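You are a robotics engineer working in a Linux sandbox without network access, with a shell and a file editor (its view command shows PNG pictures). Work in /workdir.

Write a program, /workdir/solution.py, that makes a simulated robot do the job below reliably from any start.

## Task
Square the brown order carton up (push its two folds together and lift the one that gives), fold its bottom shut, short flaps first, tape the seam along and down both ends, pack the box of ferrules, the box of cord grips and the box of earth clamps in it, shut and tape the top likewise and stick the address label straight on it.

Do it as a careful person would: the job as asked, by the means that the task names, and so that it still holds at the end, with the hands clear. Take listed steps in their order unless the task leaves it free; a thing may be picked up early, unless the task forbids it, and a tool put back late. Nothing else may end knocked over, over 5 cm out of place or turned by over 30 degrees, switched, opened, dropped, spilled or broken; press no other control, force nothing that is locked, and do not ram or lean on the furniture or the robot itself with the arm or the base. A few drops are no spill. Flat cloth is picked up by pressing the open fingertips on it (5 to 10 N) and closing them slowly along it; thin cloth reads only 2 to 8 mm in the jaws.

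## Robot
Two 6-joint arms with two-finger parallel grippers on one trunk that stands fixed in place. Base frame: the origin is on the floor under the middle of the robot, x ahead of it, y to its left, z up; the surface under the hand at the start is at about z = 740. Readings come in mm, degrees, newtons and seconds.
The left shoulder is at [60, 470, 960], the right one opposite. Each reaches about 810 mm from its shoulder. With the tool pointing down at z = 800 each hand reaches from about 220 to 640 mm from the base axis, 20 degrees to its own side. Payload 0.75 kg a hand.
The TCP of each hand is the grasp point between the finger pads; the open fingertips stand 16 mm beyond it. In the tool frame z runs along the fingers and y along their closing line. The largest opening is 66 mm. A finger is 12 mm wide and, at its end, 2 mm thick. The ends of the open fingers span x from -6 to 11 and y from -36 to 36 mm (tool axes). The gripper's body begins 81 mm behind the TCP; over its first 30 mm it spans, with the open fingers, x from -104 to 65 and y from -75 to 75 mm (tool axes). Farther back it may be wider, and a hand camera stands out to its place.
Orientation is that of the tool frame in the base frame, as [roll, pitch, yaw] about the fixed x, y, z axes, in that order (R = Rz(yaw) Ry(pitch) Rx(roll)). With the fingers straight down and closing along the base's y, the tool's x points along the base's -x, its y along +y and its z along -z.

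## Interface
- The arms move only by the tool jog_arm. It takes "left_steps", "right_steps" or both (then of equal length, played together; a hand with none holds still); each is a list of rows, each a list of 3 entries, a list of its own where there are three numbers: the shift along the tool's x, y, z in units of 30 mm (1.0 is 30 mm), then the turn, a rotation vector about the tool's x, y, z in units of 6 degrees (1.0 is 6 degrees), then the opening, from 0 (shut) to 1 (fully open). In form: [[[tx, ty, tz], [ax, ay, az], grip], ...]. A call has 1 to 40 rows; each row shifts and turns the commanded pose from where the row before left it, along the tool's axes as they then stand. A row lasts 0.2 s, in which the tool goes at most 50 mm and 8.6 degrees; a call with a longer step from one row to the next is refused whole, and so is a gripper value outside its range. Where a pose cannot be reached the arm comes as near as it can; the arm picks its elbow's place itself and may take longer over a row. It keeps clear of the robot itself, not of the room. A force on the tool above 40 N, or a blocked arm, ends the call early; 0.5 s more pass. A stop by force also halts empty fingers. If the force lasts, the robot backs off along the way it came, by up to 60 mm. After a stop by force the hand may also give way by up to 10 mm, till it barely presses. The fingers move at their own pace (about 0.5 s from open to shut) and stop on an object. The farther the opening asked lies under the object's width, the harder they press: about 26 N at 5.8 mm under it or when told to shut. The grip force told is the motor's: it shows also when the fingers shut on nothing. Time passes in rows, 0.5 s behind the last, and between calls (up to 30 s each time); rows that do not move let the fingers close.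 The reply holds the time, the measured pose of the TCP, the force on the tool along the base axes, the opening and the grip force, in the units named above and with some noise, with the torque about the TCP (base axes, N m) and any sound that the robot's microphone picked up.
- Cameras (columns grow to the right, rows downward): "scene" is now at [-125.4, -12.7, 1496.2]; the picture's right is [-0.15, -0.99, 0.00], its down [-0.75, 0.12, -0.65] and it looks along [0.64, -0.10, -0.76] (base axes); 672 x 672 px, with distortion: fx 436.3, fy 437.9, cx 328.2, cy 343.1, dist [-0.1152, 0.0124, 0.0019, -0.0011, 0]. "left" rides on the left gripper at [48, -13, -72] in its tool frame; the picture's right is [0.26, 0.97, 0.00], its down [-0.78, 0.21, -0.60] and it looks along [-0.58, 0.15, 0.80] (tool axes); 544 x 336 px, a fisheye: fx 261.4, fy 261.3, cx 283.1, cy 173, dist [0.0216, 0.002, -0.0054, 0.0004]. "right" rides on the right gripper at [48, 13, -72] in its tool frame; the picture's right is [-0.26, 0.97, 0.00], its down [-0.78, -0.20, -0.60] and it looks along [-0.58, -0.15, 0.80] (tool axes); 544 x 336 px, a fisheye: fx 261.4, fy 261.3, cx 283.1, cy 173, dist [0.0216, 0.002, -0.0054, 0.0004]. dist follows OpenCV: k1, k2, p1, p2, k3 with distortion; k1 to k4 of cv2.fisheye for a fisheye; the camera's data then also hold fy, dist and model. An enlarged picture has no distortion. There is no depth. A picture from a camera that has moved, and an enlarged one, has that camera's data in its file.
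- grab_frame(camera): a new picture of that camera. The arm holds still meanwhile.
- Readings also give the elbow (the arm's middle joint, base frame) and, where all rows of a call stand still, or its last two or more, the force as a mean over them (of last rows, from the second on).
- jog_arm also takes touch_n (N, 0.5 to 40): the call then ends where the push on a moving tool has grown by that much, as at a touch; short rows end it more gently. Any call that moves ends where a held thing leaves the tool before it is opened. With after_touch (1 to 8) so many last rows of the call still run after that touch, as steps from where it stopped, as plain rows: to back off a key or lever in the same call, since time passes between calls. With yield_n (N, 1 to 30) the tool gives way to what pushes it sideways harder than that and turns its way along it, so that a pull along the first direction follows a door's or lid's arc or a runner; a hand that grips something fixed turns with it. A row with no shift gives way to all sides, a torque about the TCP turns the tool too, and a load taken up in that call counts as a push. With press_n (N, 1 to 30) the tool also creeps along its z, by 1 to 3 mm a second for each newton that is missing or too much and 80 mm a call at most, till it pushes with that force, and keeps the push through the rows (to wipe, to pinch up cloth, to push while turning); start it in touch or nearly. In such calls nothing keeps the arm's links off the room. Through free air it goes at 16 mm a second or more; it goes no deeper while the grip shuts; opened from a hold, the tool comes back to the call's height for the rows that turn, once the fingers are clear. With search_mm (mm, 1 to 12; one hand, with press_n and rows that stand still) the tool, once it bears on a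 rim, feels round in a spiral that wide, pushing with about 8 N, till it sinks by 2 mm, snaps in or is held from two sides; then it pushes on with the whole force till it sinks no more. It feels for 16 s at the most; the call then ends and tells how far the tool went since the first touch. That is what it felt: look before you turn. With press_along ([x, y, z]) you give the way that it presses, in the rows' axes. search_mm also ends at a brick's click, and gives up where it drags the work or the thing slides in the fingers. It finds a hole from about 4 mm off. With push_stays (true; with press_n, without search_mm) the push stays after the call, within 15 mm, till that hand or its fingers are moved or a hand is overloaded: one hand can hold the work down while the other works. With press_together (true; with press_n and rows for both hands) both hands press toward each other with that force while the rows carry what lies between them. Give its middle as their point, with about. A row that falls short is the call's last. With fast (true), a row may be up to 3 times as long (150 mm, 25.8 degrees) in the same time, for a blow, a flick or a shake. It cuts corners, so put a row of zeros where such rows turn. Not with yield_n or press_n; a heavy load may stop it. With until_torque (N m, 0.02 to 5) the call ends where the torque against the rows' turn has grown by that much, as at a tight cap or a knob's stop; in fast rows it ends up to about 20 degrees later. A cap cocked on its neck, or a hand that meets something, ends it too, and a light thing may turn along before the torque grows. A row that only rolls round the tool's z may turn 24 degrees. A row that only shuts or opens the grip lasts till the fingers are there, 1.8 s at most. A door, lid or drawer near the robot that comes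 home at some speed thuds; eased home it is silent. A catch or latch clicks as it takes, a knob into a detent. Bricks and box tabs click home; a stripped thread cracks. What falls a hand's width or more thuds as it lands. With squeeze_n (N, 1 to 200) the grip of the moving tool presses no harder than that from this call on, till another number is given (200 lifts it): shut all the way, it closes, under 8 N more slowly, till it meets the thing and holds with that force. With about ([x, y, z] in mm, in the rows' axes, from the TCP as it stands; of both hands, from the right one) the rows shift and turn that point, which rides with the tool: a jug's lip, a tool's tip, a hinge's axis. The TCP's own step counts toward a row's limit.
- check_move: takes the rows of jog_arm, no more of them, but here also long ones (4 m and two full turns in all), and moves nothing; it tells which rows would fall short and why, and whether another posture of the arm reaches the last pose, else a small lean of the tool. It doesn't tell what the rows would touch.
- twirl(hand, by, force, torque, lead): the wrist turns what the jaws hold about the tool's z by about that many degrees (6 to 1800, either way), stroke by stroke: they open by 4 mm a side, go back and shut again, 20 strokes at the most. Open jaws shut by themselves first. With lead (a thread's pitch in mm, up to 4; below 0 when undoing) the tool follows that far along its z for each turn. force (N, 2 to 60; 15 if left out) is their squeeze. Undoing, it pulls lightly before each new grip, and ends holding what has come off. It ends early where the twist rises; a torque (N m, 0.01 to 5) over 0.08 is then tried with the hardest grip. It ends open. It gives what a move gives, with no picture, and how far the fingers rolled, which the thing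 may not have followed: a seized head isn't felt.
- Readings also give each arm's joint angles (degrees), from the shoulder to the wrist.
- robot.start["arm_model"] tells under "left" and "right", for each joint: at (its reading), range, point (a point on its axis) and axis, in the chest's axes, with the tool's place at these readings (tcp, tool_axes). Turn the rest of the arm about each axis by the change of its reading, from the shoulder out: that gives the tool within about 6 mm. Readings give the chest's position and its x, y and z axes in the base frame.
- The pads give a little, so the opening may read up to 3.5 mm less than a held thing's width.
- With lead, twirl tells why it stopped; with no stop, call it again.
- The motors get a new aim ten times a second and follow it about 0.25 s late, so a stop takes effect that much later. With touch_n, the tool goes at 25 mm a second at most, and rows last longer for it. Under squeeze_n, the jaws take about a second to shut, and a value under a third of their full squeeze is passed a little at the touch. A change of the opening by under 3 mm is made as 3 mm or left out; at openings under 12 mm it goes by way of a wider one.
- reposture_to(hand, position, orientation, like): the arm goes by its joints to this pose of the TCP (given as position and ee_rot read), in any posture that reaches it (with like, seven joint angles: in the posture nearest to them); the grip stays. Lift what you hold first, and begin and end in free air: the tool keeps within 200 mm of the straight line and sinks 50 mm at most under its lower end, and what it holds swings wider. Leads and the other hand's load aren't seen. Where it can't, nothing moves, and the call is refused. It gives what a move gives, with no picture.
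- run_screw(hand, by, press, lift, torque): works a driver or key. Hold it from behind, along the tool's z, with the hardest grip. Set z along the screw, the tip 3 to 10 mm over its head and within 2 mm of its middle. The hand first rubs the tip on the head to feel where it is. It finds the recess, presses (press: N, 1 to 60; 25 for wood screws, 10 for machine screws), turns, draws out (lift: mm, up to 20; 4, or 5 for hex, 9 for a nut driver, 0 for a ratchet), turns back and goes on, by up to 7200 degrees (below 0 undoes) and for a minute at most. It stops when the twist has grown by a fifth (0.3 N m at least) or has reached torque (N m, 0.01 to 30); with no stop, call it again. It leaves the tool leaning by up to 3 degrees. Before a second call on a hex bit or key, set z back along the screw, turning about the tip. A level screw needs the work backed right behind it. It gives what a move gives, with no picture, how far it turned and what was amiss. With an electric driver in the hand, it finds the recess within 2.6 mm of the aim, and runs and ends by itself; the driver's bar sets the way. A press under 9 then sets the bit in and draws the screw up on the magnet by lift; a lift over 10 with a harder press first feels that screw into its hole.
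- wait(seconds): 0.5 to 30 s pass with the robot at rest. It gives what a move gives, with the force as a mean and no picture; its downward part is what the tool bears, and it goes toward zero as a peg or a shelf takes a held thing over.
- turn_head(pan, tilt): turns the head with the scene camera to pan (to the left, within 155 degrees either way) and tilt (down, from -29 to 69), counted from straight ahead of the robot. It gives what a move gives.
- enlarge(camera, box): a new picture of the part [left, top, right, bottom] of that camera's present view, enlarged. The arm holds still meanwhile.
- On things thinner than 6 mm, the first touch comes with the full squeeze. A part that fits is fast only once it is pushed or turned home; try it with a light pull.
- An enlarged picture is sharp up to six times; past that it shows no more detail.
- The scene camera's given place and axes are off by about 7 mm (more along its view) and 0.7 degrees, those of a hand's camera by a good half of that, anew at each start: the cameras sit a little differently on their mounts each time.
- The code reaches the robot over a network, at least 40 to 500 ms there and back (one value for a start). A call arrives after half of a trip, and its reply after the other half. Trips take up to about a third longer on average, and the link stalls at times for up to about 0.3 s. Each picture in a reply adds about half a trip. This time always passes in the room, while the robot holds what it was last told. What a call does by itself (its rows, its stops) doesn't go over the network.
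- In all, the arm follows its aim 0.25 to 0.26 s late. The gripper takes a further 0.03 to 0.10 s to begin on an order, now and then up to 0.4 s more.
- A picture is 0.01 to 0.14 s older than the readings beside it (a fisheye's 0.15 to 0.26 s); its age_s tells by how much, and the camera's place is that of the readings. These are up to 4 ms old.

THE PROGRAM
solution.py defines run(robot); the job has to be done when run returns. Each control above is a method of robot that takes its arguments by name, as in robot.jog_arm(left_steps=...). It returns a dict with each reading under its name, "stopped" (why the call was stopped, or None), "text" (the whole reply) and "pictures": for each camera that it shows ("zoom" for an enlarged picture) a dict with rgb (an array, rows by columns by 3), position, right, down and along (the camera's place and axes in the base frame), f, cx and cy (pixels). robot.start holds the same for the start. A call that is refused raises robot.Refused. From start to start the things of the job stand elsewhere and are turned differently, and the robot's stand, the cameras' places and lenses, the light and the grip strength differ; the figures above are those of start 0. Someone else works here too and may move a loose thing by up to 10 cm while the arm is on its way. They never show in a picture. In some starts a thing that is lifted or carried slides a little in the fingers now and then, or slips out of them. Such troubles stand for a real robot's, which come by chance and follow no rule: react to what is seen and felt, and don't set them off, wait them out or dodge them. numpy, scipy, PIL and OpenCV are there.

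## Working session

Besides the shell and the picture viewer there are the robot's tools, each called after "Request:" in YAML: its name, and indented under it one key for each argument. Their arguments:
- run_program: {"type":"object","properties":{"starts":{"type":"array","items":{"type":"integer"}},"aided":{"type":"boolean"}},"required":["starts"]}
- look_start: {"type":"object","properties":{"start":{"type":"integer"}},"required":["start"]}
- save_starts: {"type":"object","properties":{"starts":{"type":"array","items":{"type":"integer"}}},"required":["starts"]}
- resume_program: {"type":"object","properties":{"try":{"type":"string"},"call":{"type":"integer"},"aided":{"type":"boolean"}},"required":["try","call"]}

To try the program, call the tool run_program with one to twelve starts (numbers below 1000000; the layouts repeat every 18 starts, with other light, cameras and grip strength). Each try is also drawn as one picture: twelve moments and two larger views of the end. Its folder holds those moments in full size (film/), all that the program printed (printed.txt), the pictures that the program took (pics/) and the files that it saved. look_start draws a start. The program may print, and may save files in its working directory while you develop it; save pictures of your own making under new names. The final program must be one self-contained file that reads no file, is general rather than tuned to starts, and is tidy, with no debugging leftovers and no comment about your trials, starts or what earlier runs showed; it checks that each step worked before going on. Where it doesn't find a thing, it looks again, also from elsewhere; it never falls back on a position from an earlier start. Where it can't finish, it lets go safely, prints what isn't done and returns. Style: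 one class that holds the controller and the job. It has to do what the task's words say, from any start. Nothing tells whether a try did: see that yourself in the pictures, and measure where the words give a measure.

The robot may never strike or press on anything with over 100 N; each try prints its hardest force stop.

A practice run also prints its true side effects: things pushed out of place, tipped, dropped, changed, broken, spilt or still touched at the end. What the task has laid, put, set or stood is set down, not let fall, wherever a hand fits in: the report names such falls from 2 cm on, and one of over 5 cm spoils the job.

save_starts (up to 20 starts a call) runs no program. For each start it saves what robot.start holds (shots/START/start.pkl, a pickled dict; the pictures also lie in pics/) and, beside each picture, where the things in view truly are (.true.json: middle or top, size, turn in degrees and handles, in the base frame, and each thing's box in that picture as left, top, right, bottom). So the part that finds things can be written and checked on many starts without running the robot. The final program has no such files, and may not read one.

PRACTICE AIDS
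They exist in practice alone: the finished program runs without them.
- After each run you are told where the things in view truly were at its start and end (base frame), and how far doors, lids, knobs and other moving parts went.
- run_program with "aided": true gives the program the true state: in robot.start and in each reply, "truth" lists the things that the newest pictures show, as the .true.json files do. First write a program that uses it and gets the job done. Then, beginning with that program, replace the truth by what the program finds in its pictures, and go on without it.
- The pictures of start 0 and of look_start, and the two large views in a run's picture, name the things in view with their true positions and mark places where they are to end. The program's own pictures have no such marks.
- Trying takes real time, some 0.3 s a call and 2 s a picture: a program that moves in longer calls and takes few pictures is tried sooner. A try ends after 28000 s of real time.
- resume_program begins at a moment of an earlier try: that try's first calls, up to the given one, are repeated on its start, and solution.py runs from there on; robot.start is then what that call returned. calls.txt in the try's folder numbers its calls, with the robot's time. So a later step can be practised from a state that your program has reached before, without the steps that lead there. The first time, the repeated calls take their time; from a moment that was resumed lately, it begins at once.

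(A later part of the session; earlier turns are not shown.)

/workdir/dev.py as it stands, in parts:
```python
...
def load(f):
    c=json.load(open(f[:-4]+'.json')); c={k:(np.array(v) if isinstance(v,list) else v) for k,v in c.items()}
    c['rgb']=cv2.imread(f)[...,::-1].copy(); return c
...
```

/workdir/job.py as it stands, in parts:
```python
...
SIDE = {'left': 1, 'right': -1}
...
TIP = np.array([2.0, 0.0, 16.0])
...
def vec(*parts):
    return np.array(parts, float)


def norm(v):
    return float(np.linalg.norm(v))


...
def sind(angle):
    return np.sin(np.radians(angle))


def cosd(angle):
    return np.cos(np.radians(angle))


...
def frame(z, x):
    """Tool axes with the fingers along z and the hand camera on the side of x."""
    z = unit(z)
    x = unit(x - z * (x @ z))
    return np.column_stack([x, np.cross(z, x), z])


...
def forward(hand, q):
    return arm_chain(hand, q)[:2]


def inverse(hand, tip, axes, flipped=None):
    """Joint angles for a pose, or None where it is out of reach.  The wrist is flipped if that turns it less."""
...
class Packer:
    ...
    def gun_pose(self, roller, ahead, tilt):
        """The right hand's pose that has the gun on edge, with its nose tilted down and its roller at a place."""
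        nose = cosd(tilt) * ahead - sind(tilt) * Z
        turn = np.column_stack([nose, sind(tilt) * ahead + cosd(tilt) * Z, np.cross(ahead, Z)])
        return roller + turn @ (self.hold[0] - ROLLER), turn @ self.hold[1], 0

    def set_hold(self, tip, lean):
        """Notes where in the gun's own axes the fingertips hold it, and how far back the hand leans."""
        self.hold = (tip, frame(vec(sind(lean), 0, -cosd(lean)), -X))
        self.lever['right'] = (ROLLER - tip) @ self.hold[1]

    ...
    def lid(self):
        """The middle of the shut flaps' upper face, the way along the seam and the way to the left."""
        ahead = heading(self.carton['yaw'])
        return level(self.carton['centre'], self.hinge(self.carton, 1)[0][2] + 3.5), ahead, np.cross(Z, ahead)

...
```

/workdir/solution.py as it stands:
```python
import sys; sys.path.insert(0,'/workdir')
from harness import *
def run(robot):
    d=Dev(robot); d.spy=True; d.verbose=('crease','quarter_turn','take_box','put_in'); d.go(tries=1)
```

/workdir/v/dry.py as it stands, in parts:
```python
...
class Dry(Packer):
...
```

Request:
resume_program:
  try: "085_start3"
  call: 113
  aided: true

```text
start 3: the program ran to its end; ended at 493 s after 94 calls; force stops 0; side effects: none; picture: runs/086_start3/film.png
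truly, at the start (base frame, mm): brown order carton middle [385.0, -100.0, 742.0], turned -75.0 degrees; box of ferrules middle [299.0, 115.0, 765.0], turned -87.0 degrees; brown order carton inside top [337.0, -113.0, 813.0], turned -75.0 degrees; box of cord grips middle [391.0, 115.0, 766.0], turned -94.0 degrees; box of earth clamps middle [483.0, 115.0, 764.0], turned -88.0 degrees; address label middle [470.0, 266.0, 815.0], turned -87.0 degrees; order tray middle [391.0, 115.0, 745.0], turned -90.0 degrees; brown order carton left bottom flap middle [293.0, -93.0, 748.0], turned to 0.0 degrees (shut 90.0, open 0.0); brown order carton front bottom flap middle [297.0, -124.0, 742.0], turned to 0.0 degrees (shut 90.0, open 0.0); brown order carton left wall middle [377.0, -71.0, 748.0], turned to 2.0 degrees (shut 90.0, open 0.0); label feeder middle [503.0, 268.0, 777.0], turned -87.0 degrees; brown order carton left top flap middle [462.0, -48.0, 748.0], turned to 0.0 degrees (shut 90.0, open 0.0); brown order carton back bottom flap middle [333.0, -259.0, 751.0], turned to 0.0 degrees (shut 90.0, open 0.0); brown order carton front top flap middle [473.0, -76.0, 742.0], turned to 0.0 degrees (shut 90.0, open 0.0); brown order carton back wall middle [421.0, -235.0, 751.0], turned to 178.0 degrees (shut 90.0, open 0.0); brown order carton back top flap middle [510.0, -211.0, 751.0], turned to 0.0 degrees (shut 90.0, open 0.0)
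truly, at the end (base frame, mm): brown order carton middle [377.0, -52.0, 866.0], turned -173.0 degrees; box of ferrules middle [299.0, 115.0, 765.0], turned -87.0 degrees; brown order carton inside top [385.0, -124.0, 916.0], turned -173.0 degrees; box of cord grips middle [391.0, 115.0, 766.0], turned -94.0 degrees; box of earth clamps middle [483.0, 115.0, 764.0], turned -88.0 degrees; address label middle [470.0, 266.0, 815.0], turned -87.0 degrees; brown order carton back bottom flap middle [387.0, -167.0, 943.0], turned to 53.2 degrees (shut 90.0, open 0.0); brown order carton back wall middle [390.0, -195.0, 866.0], turned to 91.6 degrees (shut 90.0, open 0.0); brown order carton right bottom flap middle [318.0, -133.0, 919.0], turned to 88.1 degrees (shut 90.0, open 0.0); green tape gun middle [507.0, -464.0, 769.0], turned 4.0 degrees; brown order carton right wall middle [282.0, -136.0, 866.0], turned to 88.4 degrees (shut 90.0, open 0.0); orange work t-shirt middle [573.0, 519.0, 780.0], its own corners (two of the hem, then the upper outer ends) [[451.0, 522.0, 742.0], [582.0, 531.0, 742.0], [475.0, 406.0, 749.0], [488.0, 583.0, 741.0]], the middle of its top edge [688.0, 493.0, 745.0], 14% lying open; brown order carton back top flap middle [390.0, -196.0, 775.0], turned to -0.6 degrees (shut 90.0, open 0.0); brown order carton left bottom flap middle [449.0, -115.0, 917.0], turned to 91.7 degrees (shut 90.0, open 0.0); label feeder middle [503.0, 268.0, 777.0], turned -87.0 degrees; brown order carton front bottom flap middle [380.0, -80.0, 944.0], turned to 51.8 degrees (shut 90.0, open 0.0)
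truly, parts that move: brown order carton left bottom flap turns from 90 (shut) to 0 (open) degrees: 0 at the start, 0 to 158.5 on the way, 91.7 at the end; brown order carton front bottom flap turns from 90 (shut) to 0 (open) degrees: 0 at the start, -1.4 to 90 on the way, 51.8 at the end; brown order carton left wall turns from 90 (shut) to 0 (open) degrees: 2 at the start, 2 to 135.1 on the way, 88.4 at the end; brown order carton left top flap turns from 90 (shut) to 0 (open) degrees: 0 at the start, 0 to 0 on the way, -0 at the end; brown order carton back bottom flap turns from 90 (shut) to 0 (open) degrees: 0 at the start, -9.7 to 90.7 on the way, 53.2 at the end; brown order carton front top flap turns from 90 (shut) to 0 (open) degrees: 0 at the start, -1.2 to 6.8 on the way, 1.6 at the end; brown order carton back wall turns from 90 (shut) to 0 (open) degrees: 178 at the start, 45 to 178 on the way, 91.6 at the end; brown order carton back top flap turns from 90 (shut) to 0 (open) degrees: 0 at the start, -1.7 to 7.1 on the way, -0.6 at the end
 2.7 9.7] w17 F[-8 -6 -3]
   #146 crease:1072 R [ 411.2 -130.5 1018.7] m[ 0.8 -0.7 11.2] w66 F[10 10  3]
   #149 legs [ 377.6 -135.4] yaw 7.2 ang 89 [90 -1 86  0] q0.51 f0.83 | err [-4.1  0.1] -0.8 z866 tilt 90 th 88.9 lB84 rB86
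   #150 crease:1069 R [ 416.9 -125.7 1006.3] m[-2.6 -0.6 -1.3] w66 F[-10  -9  -5]
   #151 legs [ 377.6 -135.4] yaw 7.0 ang 89 [90 -1 86  0] q0.53 f0.80 | err [-4.1  0.1] -1.0 z866 tilt 90 th 88.9 lB84 rB86
   #152 crease:1069 R [ 418.9 -125.2 1006.9] m[-0.5 -0.2 -0.6] w66 F[-8 -8 -3]
   #153 crease:1070 R [ 468.  -119.4  890.7] m[3.8 0.3 3.2] w66 F[2 2 5]
   ! #154 stopped in row 9 (right hand): the held thing left the tool
   #155 crease:1071 R [ 478.8 -117.5  893.1] m[2.6 0.7 2.9] w15 F[-5 -3 -4]
   #156 crease:1072 R [ 421.4 -124.8 1018.4] m[ 1.9  0.4 10.9] w66 F[12 10  3]
   #159 legs [ 387.2 -135. ] yaw 8.2 ang 89 [90 -1 92  0] q0.52 f0.81 | err [-4.1  0.4] -0.8 z866 tilt 90 th 88.4 lB92 rB85
   #161 legs [ 387.2 -135.4] yaw 8.1 ang 89 [90 -1 92  0] q0.52 f0.78 | err [-4.1  0. ] -0.9 z866 tilt 90 th 88.4 lB92 rB85
   #165 legs [ 384.9 -126.9] yaw 8.1 ang 90 [90 -1 92 50] q0.50 f0.81 | err [-2.3  0.5] 0.1 z866 tilt 90 th 89.3 bB45 lB92 rB87
   #167 legs [ 385.2 -126.5] yaw 8.1 ang 89 [90 -1 92 50] q0.47 f0.75 | err [-1.9  0.9] 0.1 z866 tilt 90 th 89.3 bB45 lB92 rB87
   #173 legs [ 381.4 -137. ] yaw 8.4 ang 89 [90 44 92 50] q0.52 f0.72 | err [-4.6  0.3] -0.6 z866 tilt 90 th 88.9 bB45 fB45 lB91 rB87
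== folding its bottom done: call 174 t=418
   #185 hold [-42.5 -16.  -19.5] 41.0 w 21.9 true tip [-40.4 -20.3 -15.4] lean 39.3 roller err [ 2.4 -3.2  4.9]
   #186 legs [ 381.  -136.6] yaw 8.4 ang 89 [90 44 92 46] q0.56 f0.73 | err [-4.9  0.7] -0.6 z866 tilt 90 th 88.9 bB45 fB45 lB91 rB87
   #190 legs [ 379.9 -132.8] yaw 8.4 ang 89 [90 90 90 90] q0.46 f0.72 | err [-5.1  0.6] -0.6 z866 tilt 90 th 88.9 bB90 fB89 fT4 lB92 rB93
       err [-5.1  0.6] -0.6 z866 tilt 90 th 88.9 bB91 fB89 fT4 lB94 w 21.9 true tip [-40.7 -20.9 -18.5] lean 38.9 roller err [ 5.8 -4.1  3.8] F [-2.6, -0.7, -4.1]
   #196 roll (122, -52, 93, 0, 0) miss [-1.7 -0.8 -7.1] drift [0. 0. 0.] dq [-0.   0.5  0.3  0.1  0.2 -0.3] 
FAILED #196 the right hand cannot reach [ 537.  -90. 1112.] [('tape', 1302), ('tape_far_half', 1261), ('roll', 1235), ('move', 398)]
   #196 L [ 310.3 -158.5  927.7] err [ 1.1  4.9 -3.8] [0.7 0.5 0.6] w 0.0 16.7 q [ 63  36  83 104  17  68]
   #196 R [ 490.6  -96.3 1150.8] err [ 0.4  0.5 -7.1] [-0.4  0.7  0.4] w 21.9 21.6 q [ 26  24  51  43  78 102]
```

```bash
cd /workdir; cut -c1-200 runs/086_start3/printed.txt | head -90
```

```text
resumed 257.2_299_463_306.pkl 257.2_299_463_306 stage 3
   #114 legs [ 373.4 -138.9] yaw 4.5 ang 88 [ 0 -1 -2  0] q0.46 f0.82 | err [-4.3  1.1] -0.5 z866 tilt 90 th 87.9 
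   #116 legs [ 373.4 -139.2] yaw 4.7 ang 88 [ 0 -1 -2  0] q0.40 f0.76 | err [-4.3  0.7] -0.3 z866 tilt 90 th 87.9 
   #121 legs [ 380.8 -137.1] yaw 5.6 ang 89 [63 -1 -2  0] q0.50 f0.86 | err [-3.6  0.6] -0.4 z866 tilt 90 th 89.0 rB57
   #122 crease:1069 R [ 334.8 -138.8 1007.8] m[-2.8 -2.5  0.2] w66 F[-4 -5 -1]
   #123 legs [ 380.8 -137.1] yaw 5.6 ang 89 [63 -1 -2  0] q0.47 f0.83 | err [-3.6  0.6] -0.4 z866 tilt 90 th 89.0 rB57
   #124 crease:1069 R [ 338.4 -137.3 1007.2] m[ 0.8 -1.  -0.4] w66 F[-5 -6 -3]
   #125 crease:1070 R [ 296.  -139.9  889.9] m[3.2 0.8 2.3] w66 F[0 0 6]
   ! #126 stopped in row 8 (right hand): the held thing left the tool
   #127 crease:1071 R [ 284.2 -141.4  891.6] m[1.9 0.3 1.6] w18 F[ 1  0 -5]
   #128 crease:1072 R [ 340.  -133.4 1014.3] m[2.4 2.9 6.8] w66 F[-5 -4 -4]
   #131 legs [ 376.9 -134.9] yaw 6.6 ang 89 [90 -1 -2  0] q0.47 f0.86 | err [-3.1  0.8] -0.4 z866 tilt 90 th 88.5 rB86
   #133 legs [ 376.9 -135.2] yaw 6.6 ang 89 [90 -1 -2  0] q0.49 f0.84 | err [-3.1  0.4] -0.4 z866 tilt 90 th 88.5 rB86
   #139 legs [ 368.4 -139.5] yaw 6.4 ang 89 [90 -1 58  0] q0.50 f0.80 | err [-3.6  1.1] -0.6 z866 tilt 90 th 89.3 lB57 rB86
   #140 crease:1069 R [ 407.6 -129.4 1004.5] m[-2.7  0.4 -3. ] w66 F[-9 -8 -4]
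   #141 legs [ 368.4 -139.5] yaw 6.3 ang 89 [90 -1 58  0] q0.51 f0.76 | err [-3.6  1.1] -0.7 z866 tilt 90 th 89.3 lB57 rB86
   #142 crease:1069 R [ 410.5 -130.8 1008. ] m[ 0.1 -1.   0.5] w66 F[-9 -9 -4]
   #143 crease:1070 R [ 458.7 -126.6  893.9] m[ 3.6 -1.7  6.3] w66 F[1 0 6]
   ! #144 stopped in row 8 (right hand): the held thing left the tool
   #145 crease:1071 R [ 468.4 -121.   899.7] m[2.8 2.7 9.7] w17 F[-8 -6 -3]
   #146 crease:1072 R [ 411.2 -130.5 1018.7] m[ 0.8 -0.7 11.2] w66 F[10 10  3]
   #149 legs [ 377.6 -135.4] yaw 7.2 ang 89 [90 -1 86  0] q0.51 f0.83 | err [-4.1  0.1] -0.8 z866 tilt 90 th 88.9 lB84 rB86
   #150 crease:1069 R [ 416.9 -125.7 1006.3] m[-2.6 -0.6 -1.3] w66 F[-10  -9  -5]
   #151 legs [ 377.6 -135.4] yaw 7.0 ang 89 [90 -1 86  0] q0.53 f0.80 | err [-4.1  0.1] -1.0 z866 tilt 90 th 88.9 lB84 rB86
   #152 crease:1069 R [ 418.9 -125.2 1006.9] m[-0.5 -0.2 -0.6] w66 F[-8 -8 -3]
   #153 crease:1070 R [ 468.  -119.4  890.7] m[3.8 0.3 3.2] w66 F[2 2 5]
   ! #154 stopped in row 9 (right hand): the held thing left the tool
   #155 crease:1071 R [ 478.8 -117.5  893.1] m[2.6 0.7 2.9] w15 F[-5 -3 -4]
   #156 crease:1072 R [ 421.4 -124.8 1018.4] m[ 1.9  0.4 10.9] w66 F[12 10  3]
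   #159 legs [ 387.2 -135. ] yaw 8.2 ang 89 [90 -1 92  0] q0.52 f0.81 | err [-4.1  0.4] -0.8 z866 tilt 90 th 88.4 lB92 rB85
   #161 legs [ 387.2 -135.4] yaw 8.1 ang 89 [90 -1 92  0] q0.52 f0.78 | err [-4.1  0. ] -0.9 z866 tilt 90 th 88.4 lB92 rB85
   #165 legs [ 384.9 -126.9] yaw 8.1 ang 90 [90 -1 92 50] q0.50 f0.81 | err [-2.3  0.5] 0.1 z866 tilt 90 th 89.3 bB45 lB92 rB87
   #167 legs [ 385.2 -126.5] yaw 8.1 ang 89 [90 -1 92 50] q0.47 f0.75 | err [-1.9  0.9] 0.1 z866 tilt 90 th 89.3 bB45 lB92 rB87
   #173 legs [ 381.4 -137. ] yaw 8.4 ang 89 [90 44 92 50] q0.52 f0.72 | err [-4.6  0.3] -0.6 z866 tilt 90 th 88.9 bB45 fB45 lB91 rB87
== folding its bottom done: call 174 t=418
   #185 hold [-42.5 -16.  -19.5] 41.0 w 21.9 true tip [-40.4 -20.3 -15.4] lean 39.3 roller err [ 2.4 -3.2  4.9]
   #186 legs [ 381.  -136.6] yaw 8.4 ang 89 [90 44 92 46] q0.56 f0.73 | err [-4.9  0.7] -0.6 z866 tilt 90 th 88.9 bB45 fB45 lB91 rB87
   #190 legs [ 379.9 -132.8] yaw 8.4 ang 89 [90 90 90 90] q0.46 f0.72 | err [-5.1  0.6] -0.6 z866 tilt 90 th 88.9 bB90 fB89 fT4 lB92 rB93
       err [-5.1  0.6] -0.6 z866 tilt 90 th 88.9 bB91 fB89 fT4 lB94 w 21.9 true tip [-40.7 -20.9 -18.5] lean 38.9 roller err [ 5.8 -4.1  3.8] F [-2.6, -0.7, -4.1]
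   #196 roll (122, -52, 93, 0, 0) miss [-1.7 -0.8 -7.1] drift [0. 0. 0.] dq [-0.   0.5  0.3  0.1  0.2 -0.3] 
FAILED #196 the right hand cannot reach [ 537.  -90. 1112.] [('tape', 1302), ('tape_far_half', 1261), ('roll', 1235), ('move', 398)]
   #196 L [ 310.3 -158.5  927.7] err [ 1.1  4.9 -3.8] [0.7 0.5 0.6] w 0.0 16.7 q [ 63  36  83 104  17  68]
   #196 R [ 490.6  -96.3 1150.8] err [ 0.4  0.5 -7.1] [-0.4  0.7  0.4] w 21.9 21.6 q [ 26  24  51  43  78 102]
```

```bash
cd /workdir && cat > v/site2.py <<'E'
from dry import *
d=Dry(3); d.set_hold(vec(-41,-16,-16),40)
def W(h,tip,ax): return tip-ax@(TIP+199.7*Z)-vec(60,470*SIDE[h],960)
print('fail case',norm(W('right',*forward('right',vec(155,-43,163,100,-83,46)))),W('right',*forward('right',vec(155,-43,163,100,-83,46))))
for lie in ('legs','upright'):
 for yaw in (8,0,-8,-16):
  print(lie,'yaw',yaw)
  for y in (-130,-160,-190,-220,-250):
    o=''
    for x in (330,350,370,390):
        d.carton=dict(lie=lie,centre=vec(x,y,0),yaw=yaw,angle=90,flaps=[90]*4); top,a,l=d.lid()
        far=max(norm(W('right',*d.gun_pose(top+s*a+u*Z,a,t)[:2])) for s,u,t in ((140,0,86),(136,-52,93),(132,45,74),(111,9,89),(115,-3,92)))
        P=[d.gun_pose(top+s*a+u*Z,a,t)[:2] for s,u,t in ((-119,-12,17),(-115,-50,20),(-135,-45,20),(-150,40,22))]
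        near=min(norm(W('right',*p)) for p in P); Q=[inverse('right',*p,True) for p in P]
        hold=norm(W('left',top-58*a-34*l+85*Z,frame(-sind(66)*l-cosd(66)*Z,Z)))
        o+=f" | x{x} far{602-far:3.0f} near{near:4.0f} {'ok' if all(q is not None for q in Q) else '--'} L{602-hold:4.0f}"
    print(y,o)
E
cd v; python3 site2.py; python3 - <<'E'
import pickle,sys
sys.path.insert(0,'/workdir')
from job import *
L=pickle.load(open('/workdir/v/layouts.pkl','rb'))
for n in range(18):
    l=L[n]; print(n,'near',l['near'],'far',round(l['far']),'tray',l['tray']['centre'][:2].round(),round(l['tray']['yaw']),'gun',l['gun']['centre'][:2].round(),round(l['gun']['yaw']),'label',l['label']['centre'][:2].round(),round(l['label']['yaw']))
E
```

```text
fail case 148.2920270839675 [-90.  42. 110.]
legs yaw 8
-130  | x330 far 30 near 183 ok L  98 | x350 far 13 near 172 ok L  91 | x370 far -4 near 162 ok L  82 | x390 far-21 near 155 ok L  73
-160  | x330 far 40 near 162 ok L  72 | x350 far 23 near 149 ok L  64 | x370 far  6 near 138 ok L  56 | x390 far-11 near 129 ok L  47
-190  | x330 far 49 near 144 ok L  45 | x350 far 32 near 130 ok L  37 | x370 far 15 near 117 ok L  30 | x390 far -3 near 107 ok L  21
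-220  | x330 far 57 near 131 ok L  17 | x350 far 40 near 115 ok L  10 | x370 far 22 near 101 ok L   3 | x390 far  4 near  88 -- L  -5
-250  | x330 far 63 near 124 -- L -10 | x350 far 46 near 107 -- L -17 | x370 far 28 near  91 -- L -24 | x390 far 10 near  77 -- L -32
legs yaw 0
-130  | x330 far 54 near 239 ok L  98 | x350 far 38 near 228 ok L  89 | x370 far 22 near 219 ok L  80 | x390 far  4 near 211 ok L  70
-160  | x330 far 63 near 216 ok L  72 | x350 far 47 near 204 ok L  63 | x370 far 31 near 194 ok L  55 | x390 far 13 near 185 ok L  45
-190  | x330 far 71 near 195 ok L  45 | x350 far 55 near 182 ok L  37 | x370 far 38 near 170 ok L  29 | x390 far 21 near 160 ok L  20
-220  | x330 far 78 near 176 ok L  18 | x350 far 61 near 162 ok L  11 | x370 far 44 near 148 ok L   3 | x390 far 27 near 137 ok L  -6
-250  | x330 far 83 near 161 ok L  -9 | x350 far 66 near 145 ok L -16 | x370 far 49 near 130 ok L -24 | x390 far 31 near 117 ok L -32
legs yaw -8
-130  | x330 far 78 near 295 ok L  93 | x350 far 62 near 285 ok L  84 | x370 far 46 near 277 ok L  73 | x390 far 30 near 270 ok L  63
-160  | x330 far 87 near 271 ok L  68 | x350 far 71 near 260 ok L  59 | x370 far 55 near 251 ok L  49 | x390 far 38 near 242 ok L  39
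-190  | x330 far 94 near 247 ok L  42 | x350 far 78 near 235 ok L  33 | x370 far 62 near 225 ok L  24 | x390 far 45 near 216 ok L  14
-220  | x330 far100 near 225 ok L  15 | x350 far 84 near 212 ok L   7 | x370 far 67 near 201 ok L  -2 | x390 far 50 near 190 ok L -11
-250  | x330 far104 near 205 ok L -12 | x350 far 87 near 191 ok L -19 | x370 far 70 near 178 ok L -28 | x390 far 53 near 167 ok L -37
legs yaw -16
-130  | x330 far103 near 350 ok L  84 | x350 far 88 near 342 ok L  74 | x370 far 72 near 334 ok L  63 | x390 far 56 near 327 ok L  52
-160  | x330 far111 near 324 ok L  59 | x350 far 96 near 315 ok L  49 | x370 far 80 near 307 ok L  39 | x390 far 63 near 300 ok L  28
-190  | x330 far118 near 299 ok L  34 | x350 far102 near 289 ok L  24 | x370 far 86 near 280 ok L  14 | x390 far 69 near 272 ok L   4
-220  | x330 far123 near 275 ok L   8 | x350 far107 near 264 ok L  -1 | x370 far 90 near 254 ok L -11 | x390 far 74 near 245 ok L -21
-250  | x330 far126 near 252 ok L -18 | x350 far109 near 240 ok L -27 | x370 far 93 near 229 ok L -36 | x390 far 76 near 219 ok L -46
upright yaw 8
-130  | x330 far 52 near 173 ok L 112 | x350 far 35 near 161 ok L 104 | x370 far 17 near 151 ok L  95 | x390 far -0 near 143 ok L  86
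-160  | x330 far 64 near 151 ok L  85 | x350 far 46 near 137 ok L  77 | x370 far 28 near 125 ok L  69 | x390 far 10 near 116 ok L  60
-190  | x330 far 73 near 132 ok L  57 | x350 far 55 near 116 ok L  50 | x370 far 37 near 102 ok L  42 | x390 far 19 near  89 -- L  33
-220  | x330 far 81 near 118 ok L  29 | x350 far 63 near 100 ok L  22 | x370 far 45 near  82 -- L  14 | x390 far 26 near  66 -- L   6
-250  | x330 far 88 near 110 -- L   1 | x350 far 69 near  90 -- L  -6 | x370 far 51 near  71 -- L -13 | x390 far 32 near  51 -- L -21
upright yaw 0
-130  | x330 far 80 near 232 ok L 112 | x350 far 62 near 221 ok L 103 | x370 far 44 near 211 ok L  93 | x390 far 26 near 203 ok L  83
-160  | x330 far 90 near 208 ok L  85 | x350 far 72 near 196 ok L  76 | x370 far 54 near 185 ok L  67 | x390 far 35 near 176 ok L  57
-190  | x330 far 98 near 186 ok L  58 | x350 far 80 near 172 ok L  49 | x370 far 62 near 160 ok L  41 | x390 far 43 near 149 ok L  32
-220  | x330 far105 near 167 ok L  30 | x350 far 87 near 151 ok L  22 | x370 far 68 near 137 ok L  14 | x390 far 49 near 124 ok L   5
-250  | x330 far110 near 151 ok L   2 | x350 far 92 near 133 ok L  -5 | x370 far 73 near 117 ok L -13 | x390 far 54 near 101 ok L -21
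upright yaw -8
-130  | x330 far108 near 289 ok L 107 | x350 far 90 near 280 ok L  97 | x370 far 73 near 271 ok L  86 | x390 far 55 near 263 ok L  76
-160  | x330 far117 near 264 ok L  80 | x350 far 99 near 253 ok L  71 | x370 far 81 near 244 ok L  61 | x390 far 63 near 235 ok L  51
-190  | x330 far125 near 240 ok L  54 | x350 far107 near 228 ok L  45 | x370 far 88 near 217 ok L  36 | x390 far 70 near 208 ok L  26
-220  | x330 far130 near 218 ok L  27 | x350 far112 near 204 ok L  18 | x370 far 93 near 192 ok L   9 | x390 far 75 near 181 ok L  -0
-250  | x330 far134 near 197 ok L  -0 | x350 far116 near 182 ok L  -8 | x370 far 97 near 169 ok L -17 | x390 far 78 near 156 ok L -26
upright yaw -16
-130  | x330 far137 near 346 ok L  98 | x350 far120 near 337 ok L  87 | x370 far102 near 329 ok L  76 | x390 far 84 near 322 ok L  64
-160  | x330 far145 near 319 ok L  72 | x350 far128 near 310 ok L  62 | x370 far110 near 301 ok L  51 | x390 far 92 near 294 ok L  40
-190  | x330 far152 near 294 ok L  46 | x350 far134 near 283 ok L  36 | x370 far116 near 274 ok L  26 | x390 far 98 near 266 ok L  15
-220  | x330 far157 near 269 ok L  19 | x350 far139 near 258 ok L  10 | x370 far120 near 247 ok L   1 | x390 far102 near 238 ok L -10
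-250  | x330 far160 near 245 ok L  -7 | x350 far141 near 233 ok L -16 | x370 far123 near 222 ok L -25 | x390 far104 near 211 ok L -35
0 near 220.0 far 592 tray [388.  19.] 1 gun [ 492. -540.] 4 label [476. 187.] -3
1 near 254.0 far 778 tray [441. 165.] 0 gun [ 463. -379.] 14 label [519. 340.] -16
2 near 254.0 far 778 tray [442. 125.] 0 gun [ 474. -464.] 14 label [511. 276.] 0
3 near 216.0 far 778 tray [391. 115.] 0 gun [ 501. -451.] 4 label [470. 266.] 3
4 near 288.0 far 666 tray [491.  15.] 0 gun [ 589. -545.] 4 label [609. 164.] 4
5 near 214.0 far 778 tray [470. 170.] -1 gun [ 453. -432.] 2 label [459. 330.] 0
6 near 220.0 far 620 tray [432.  98.] 4 gun [ 416. -480.] 8 label [454. 275.] -1
7 near 222.0 far 638 tray [391.  65.] 0 gun [ 429. -520.] 1 label [477. 228.] 3
8 near 236.0 far 778 tray [441. 173.] 4 gun [ 479. -443.] 0 label [542. 338.] 0
9 near 236.0 far 778 tray [391. 115.] 0 gun [ 493. -483.] 14 label [495. 262.] -1
10 near 214.0 far 652 tray [451.  41.] 0 gun [ 494. -541.] 0 label [509. 208.] -7
11 near 224.0 far 778 tray [391. 215.] 0 gun [ 427. -371.] 5 label [508. 385.] -3
12 near 236.0 far 680 tray [438.  64.] 0 gun [ 474. -495.] 7 label [511. 224.] 31
13 near 228.0 far 598 tray [377. -23.] -1 gun [ 363. -601.] 11 label [437. 147.] -6
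14 near 238.0 far 778 tray [394. 177.] -3 gun [ 474. -396.] 2 label [466. 345.] -10
15 near 240.0 far 778 tray [367. 127.] 88 gun [ 444. -517.] 8 label [555. 250.] -11
16 near 226.0 far 630 tray [391.  15.] 0 gun [ 429. -509.] 11 label [464. 170.] 15
17 near 258.0 far 640 tray [432. 184.] 0 gun [ 459. -379.] 12 label [536. 334.] 3
```

```bash
cd /workdir; ls; wc -l src/*.py harness.py
```

```text
__pycache__
build.sh
ck
dev.py
harness.py
job.py
mont.py
pics
runs
shots
solution.py
src
start0
states
t1.py
tapelib.py
v
  266 src/a_head.py
  258 src/b_motion.py
  145 src/c_calib.py
  101 src/d_vision.py
  154 src/e_survey.py
  123 src/f_square.py
   73 src/g_flaps.py
  195 src/h_tape.py
   52 src/i_turn.py
  116 src/j_pack.py
   63 src/k_label.py
   56 src/z_run.py
  110 harness.py
 1712 total
```

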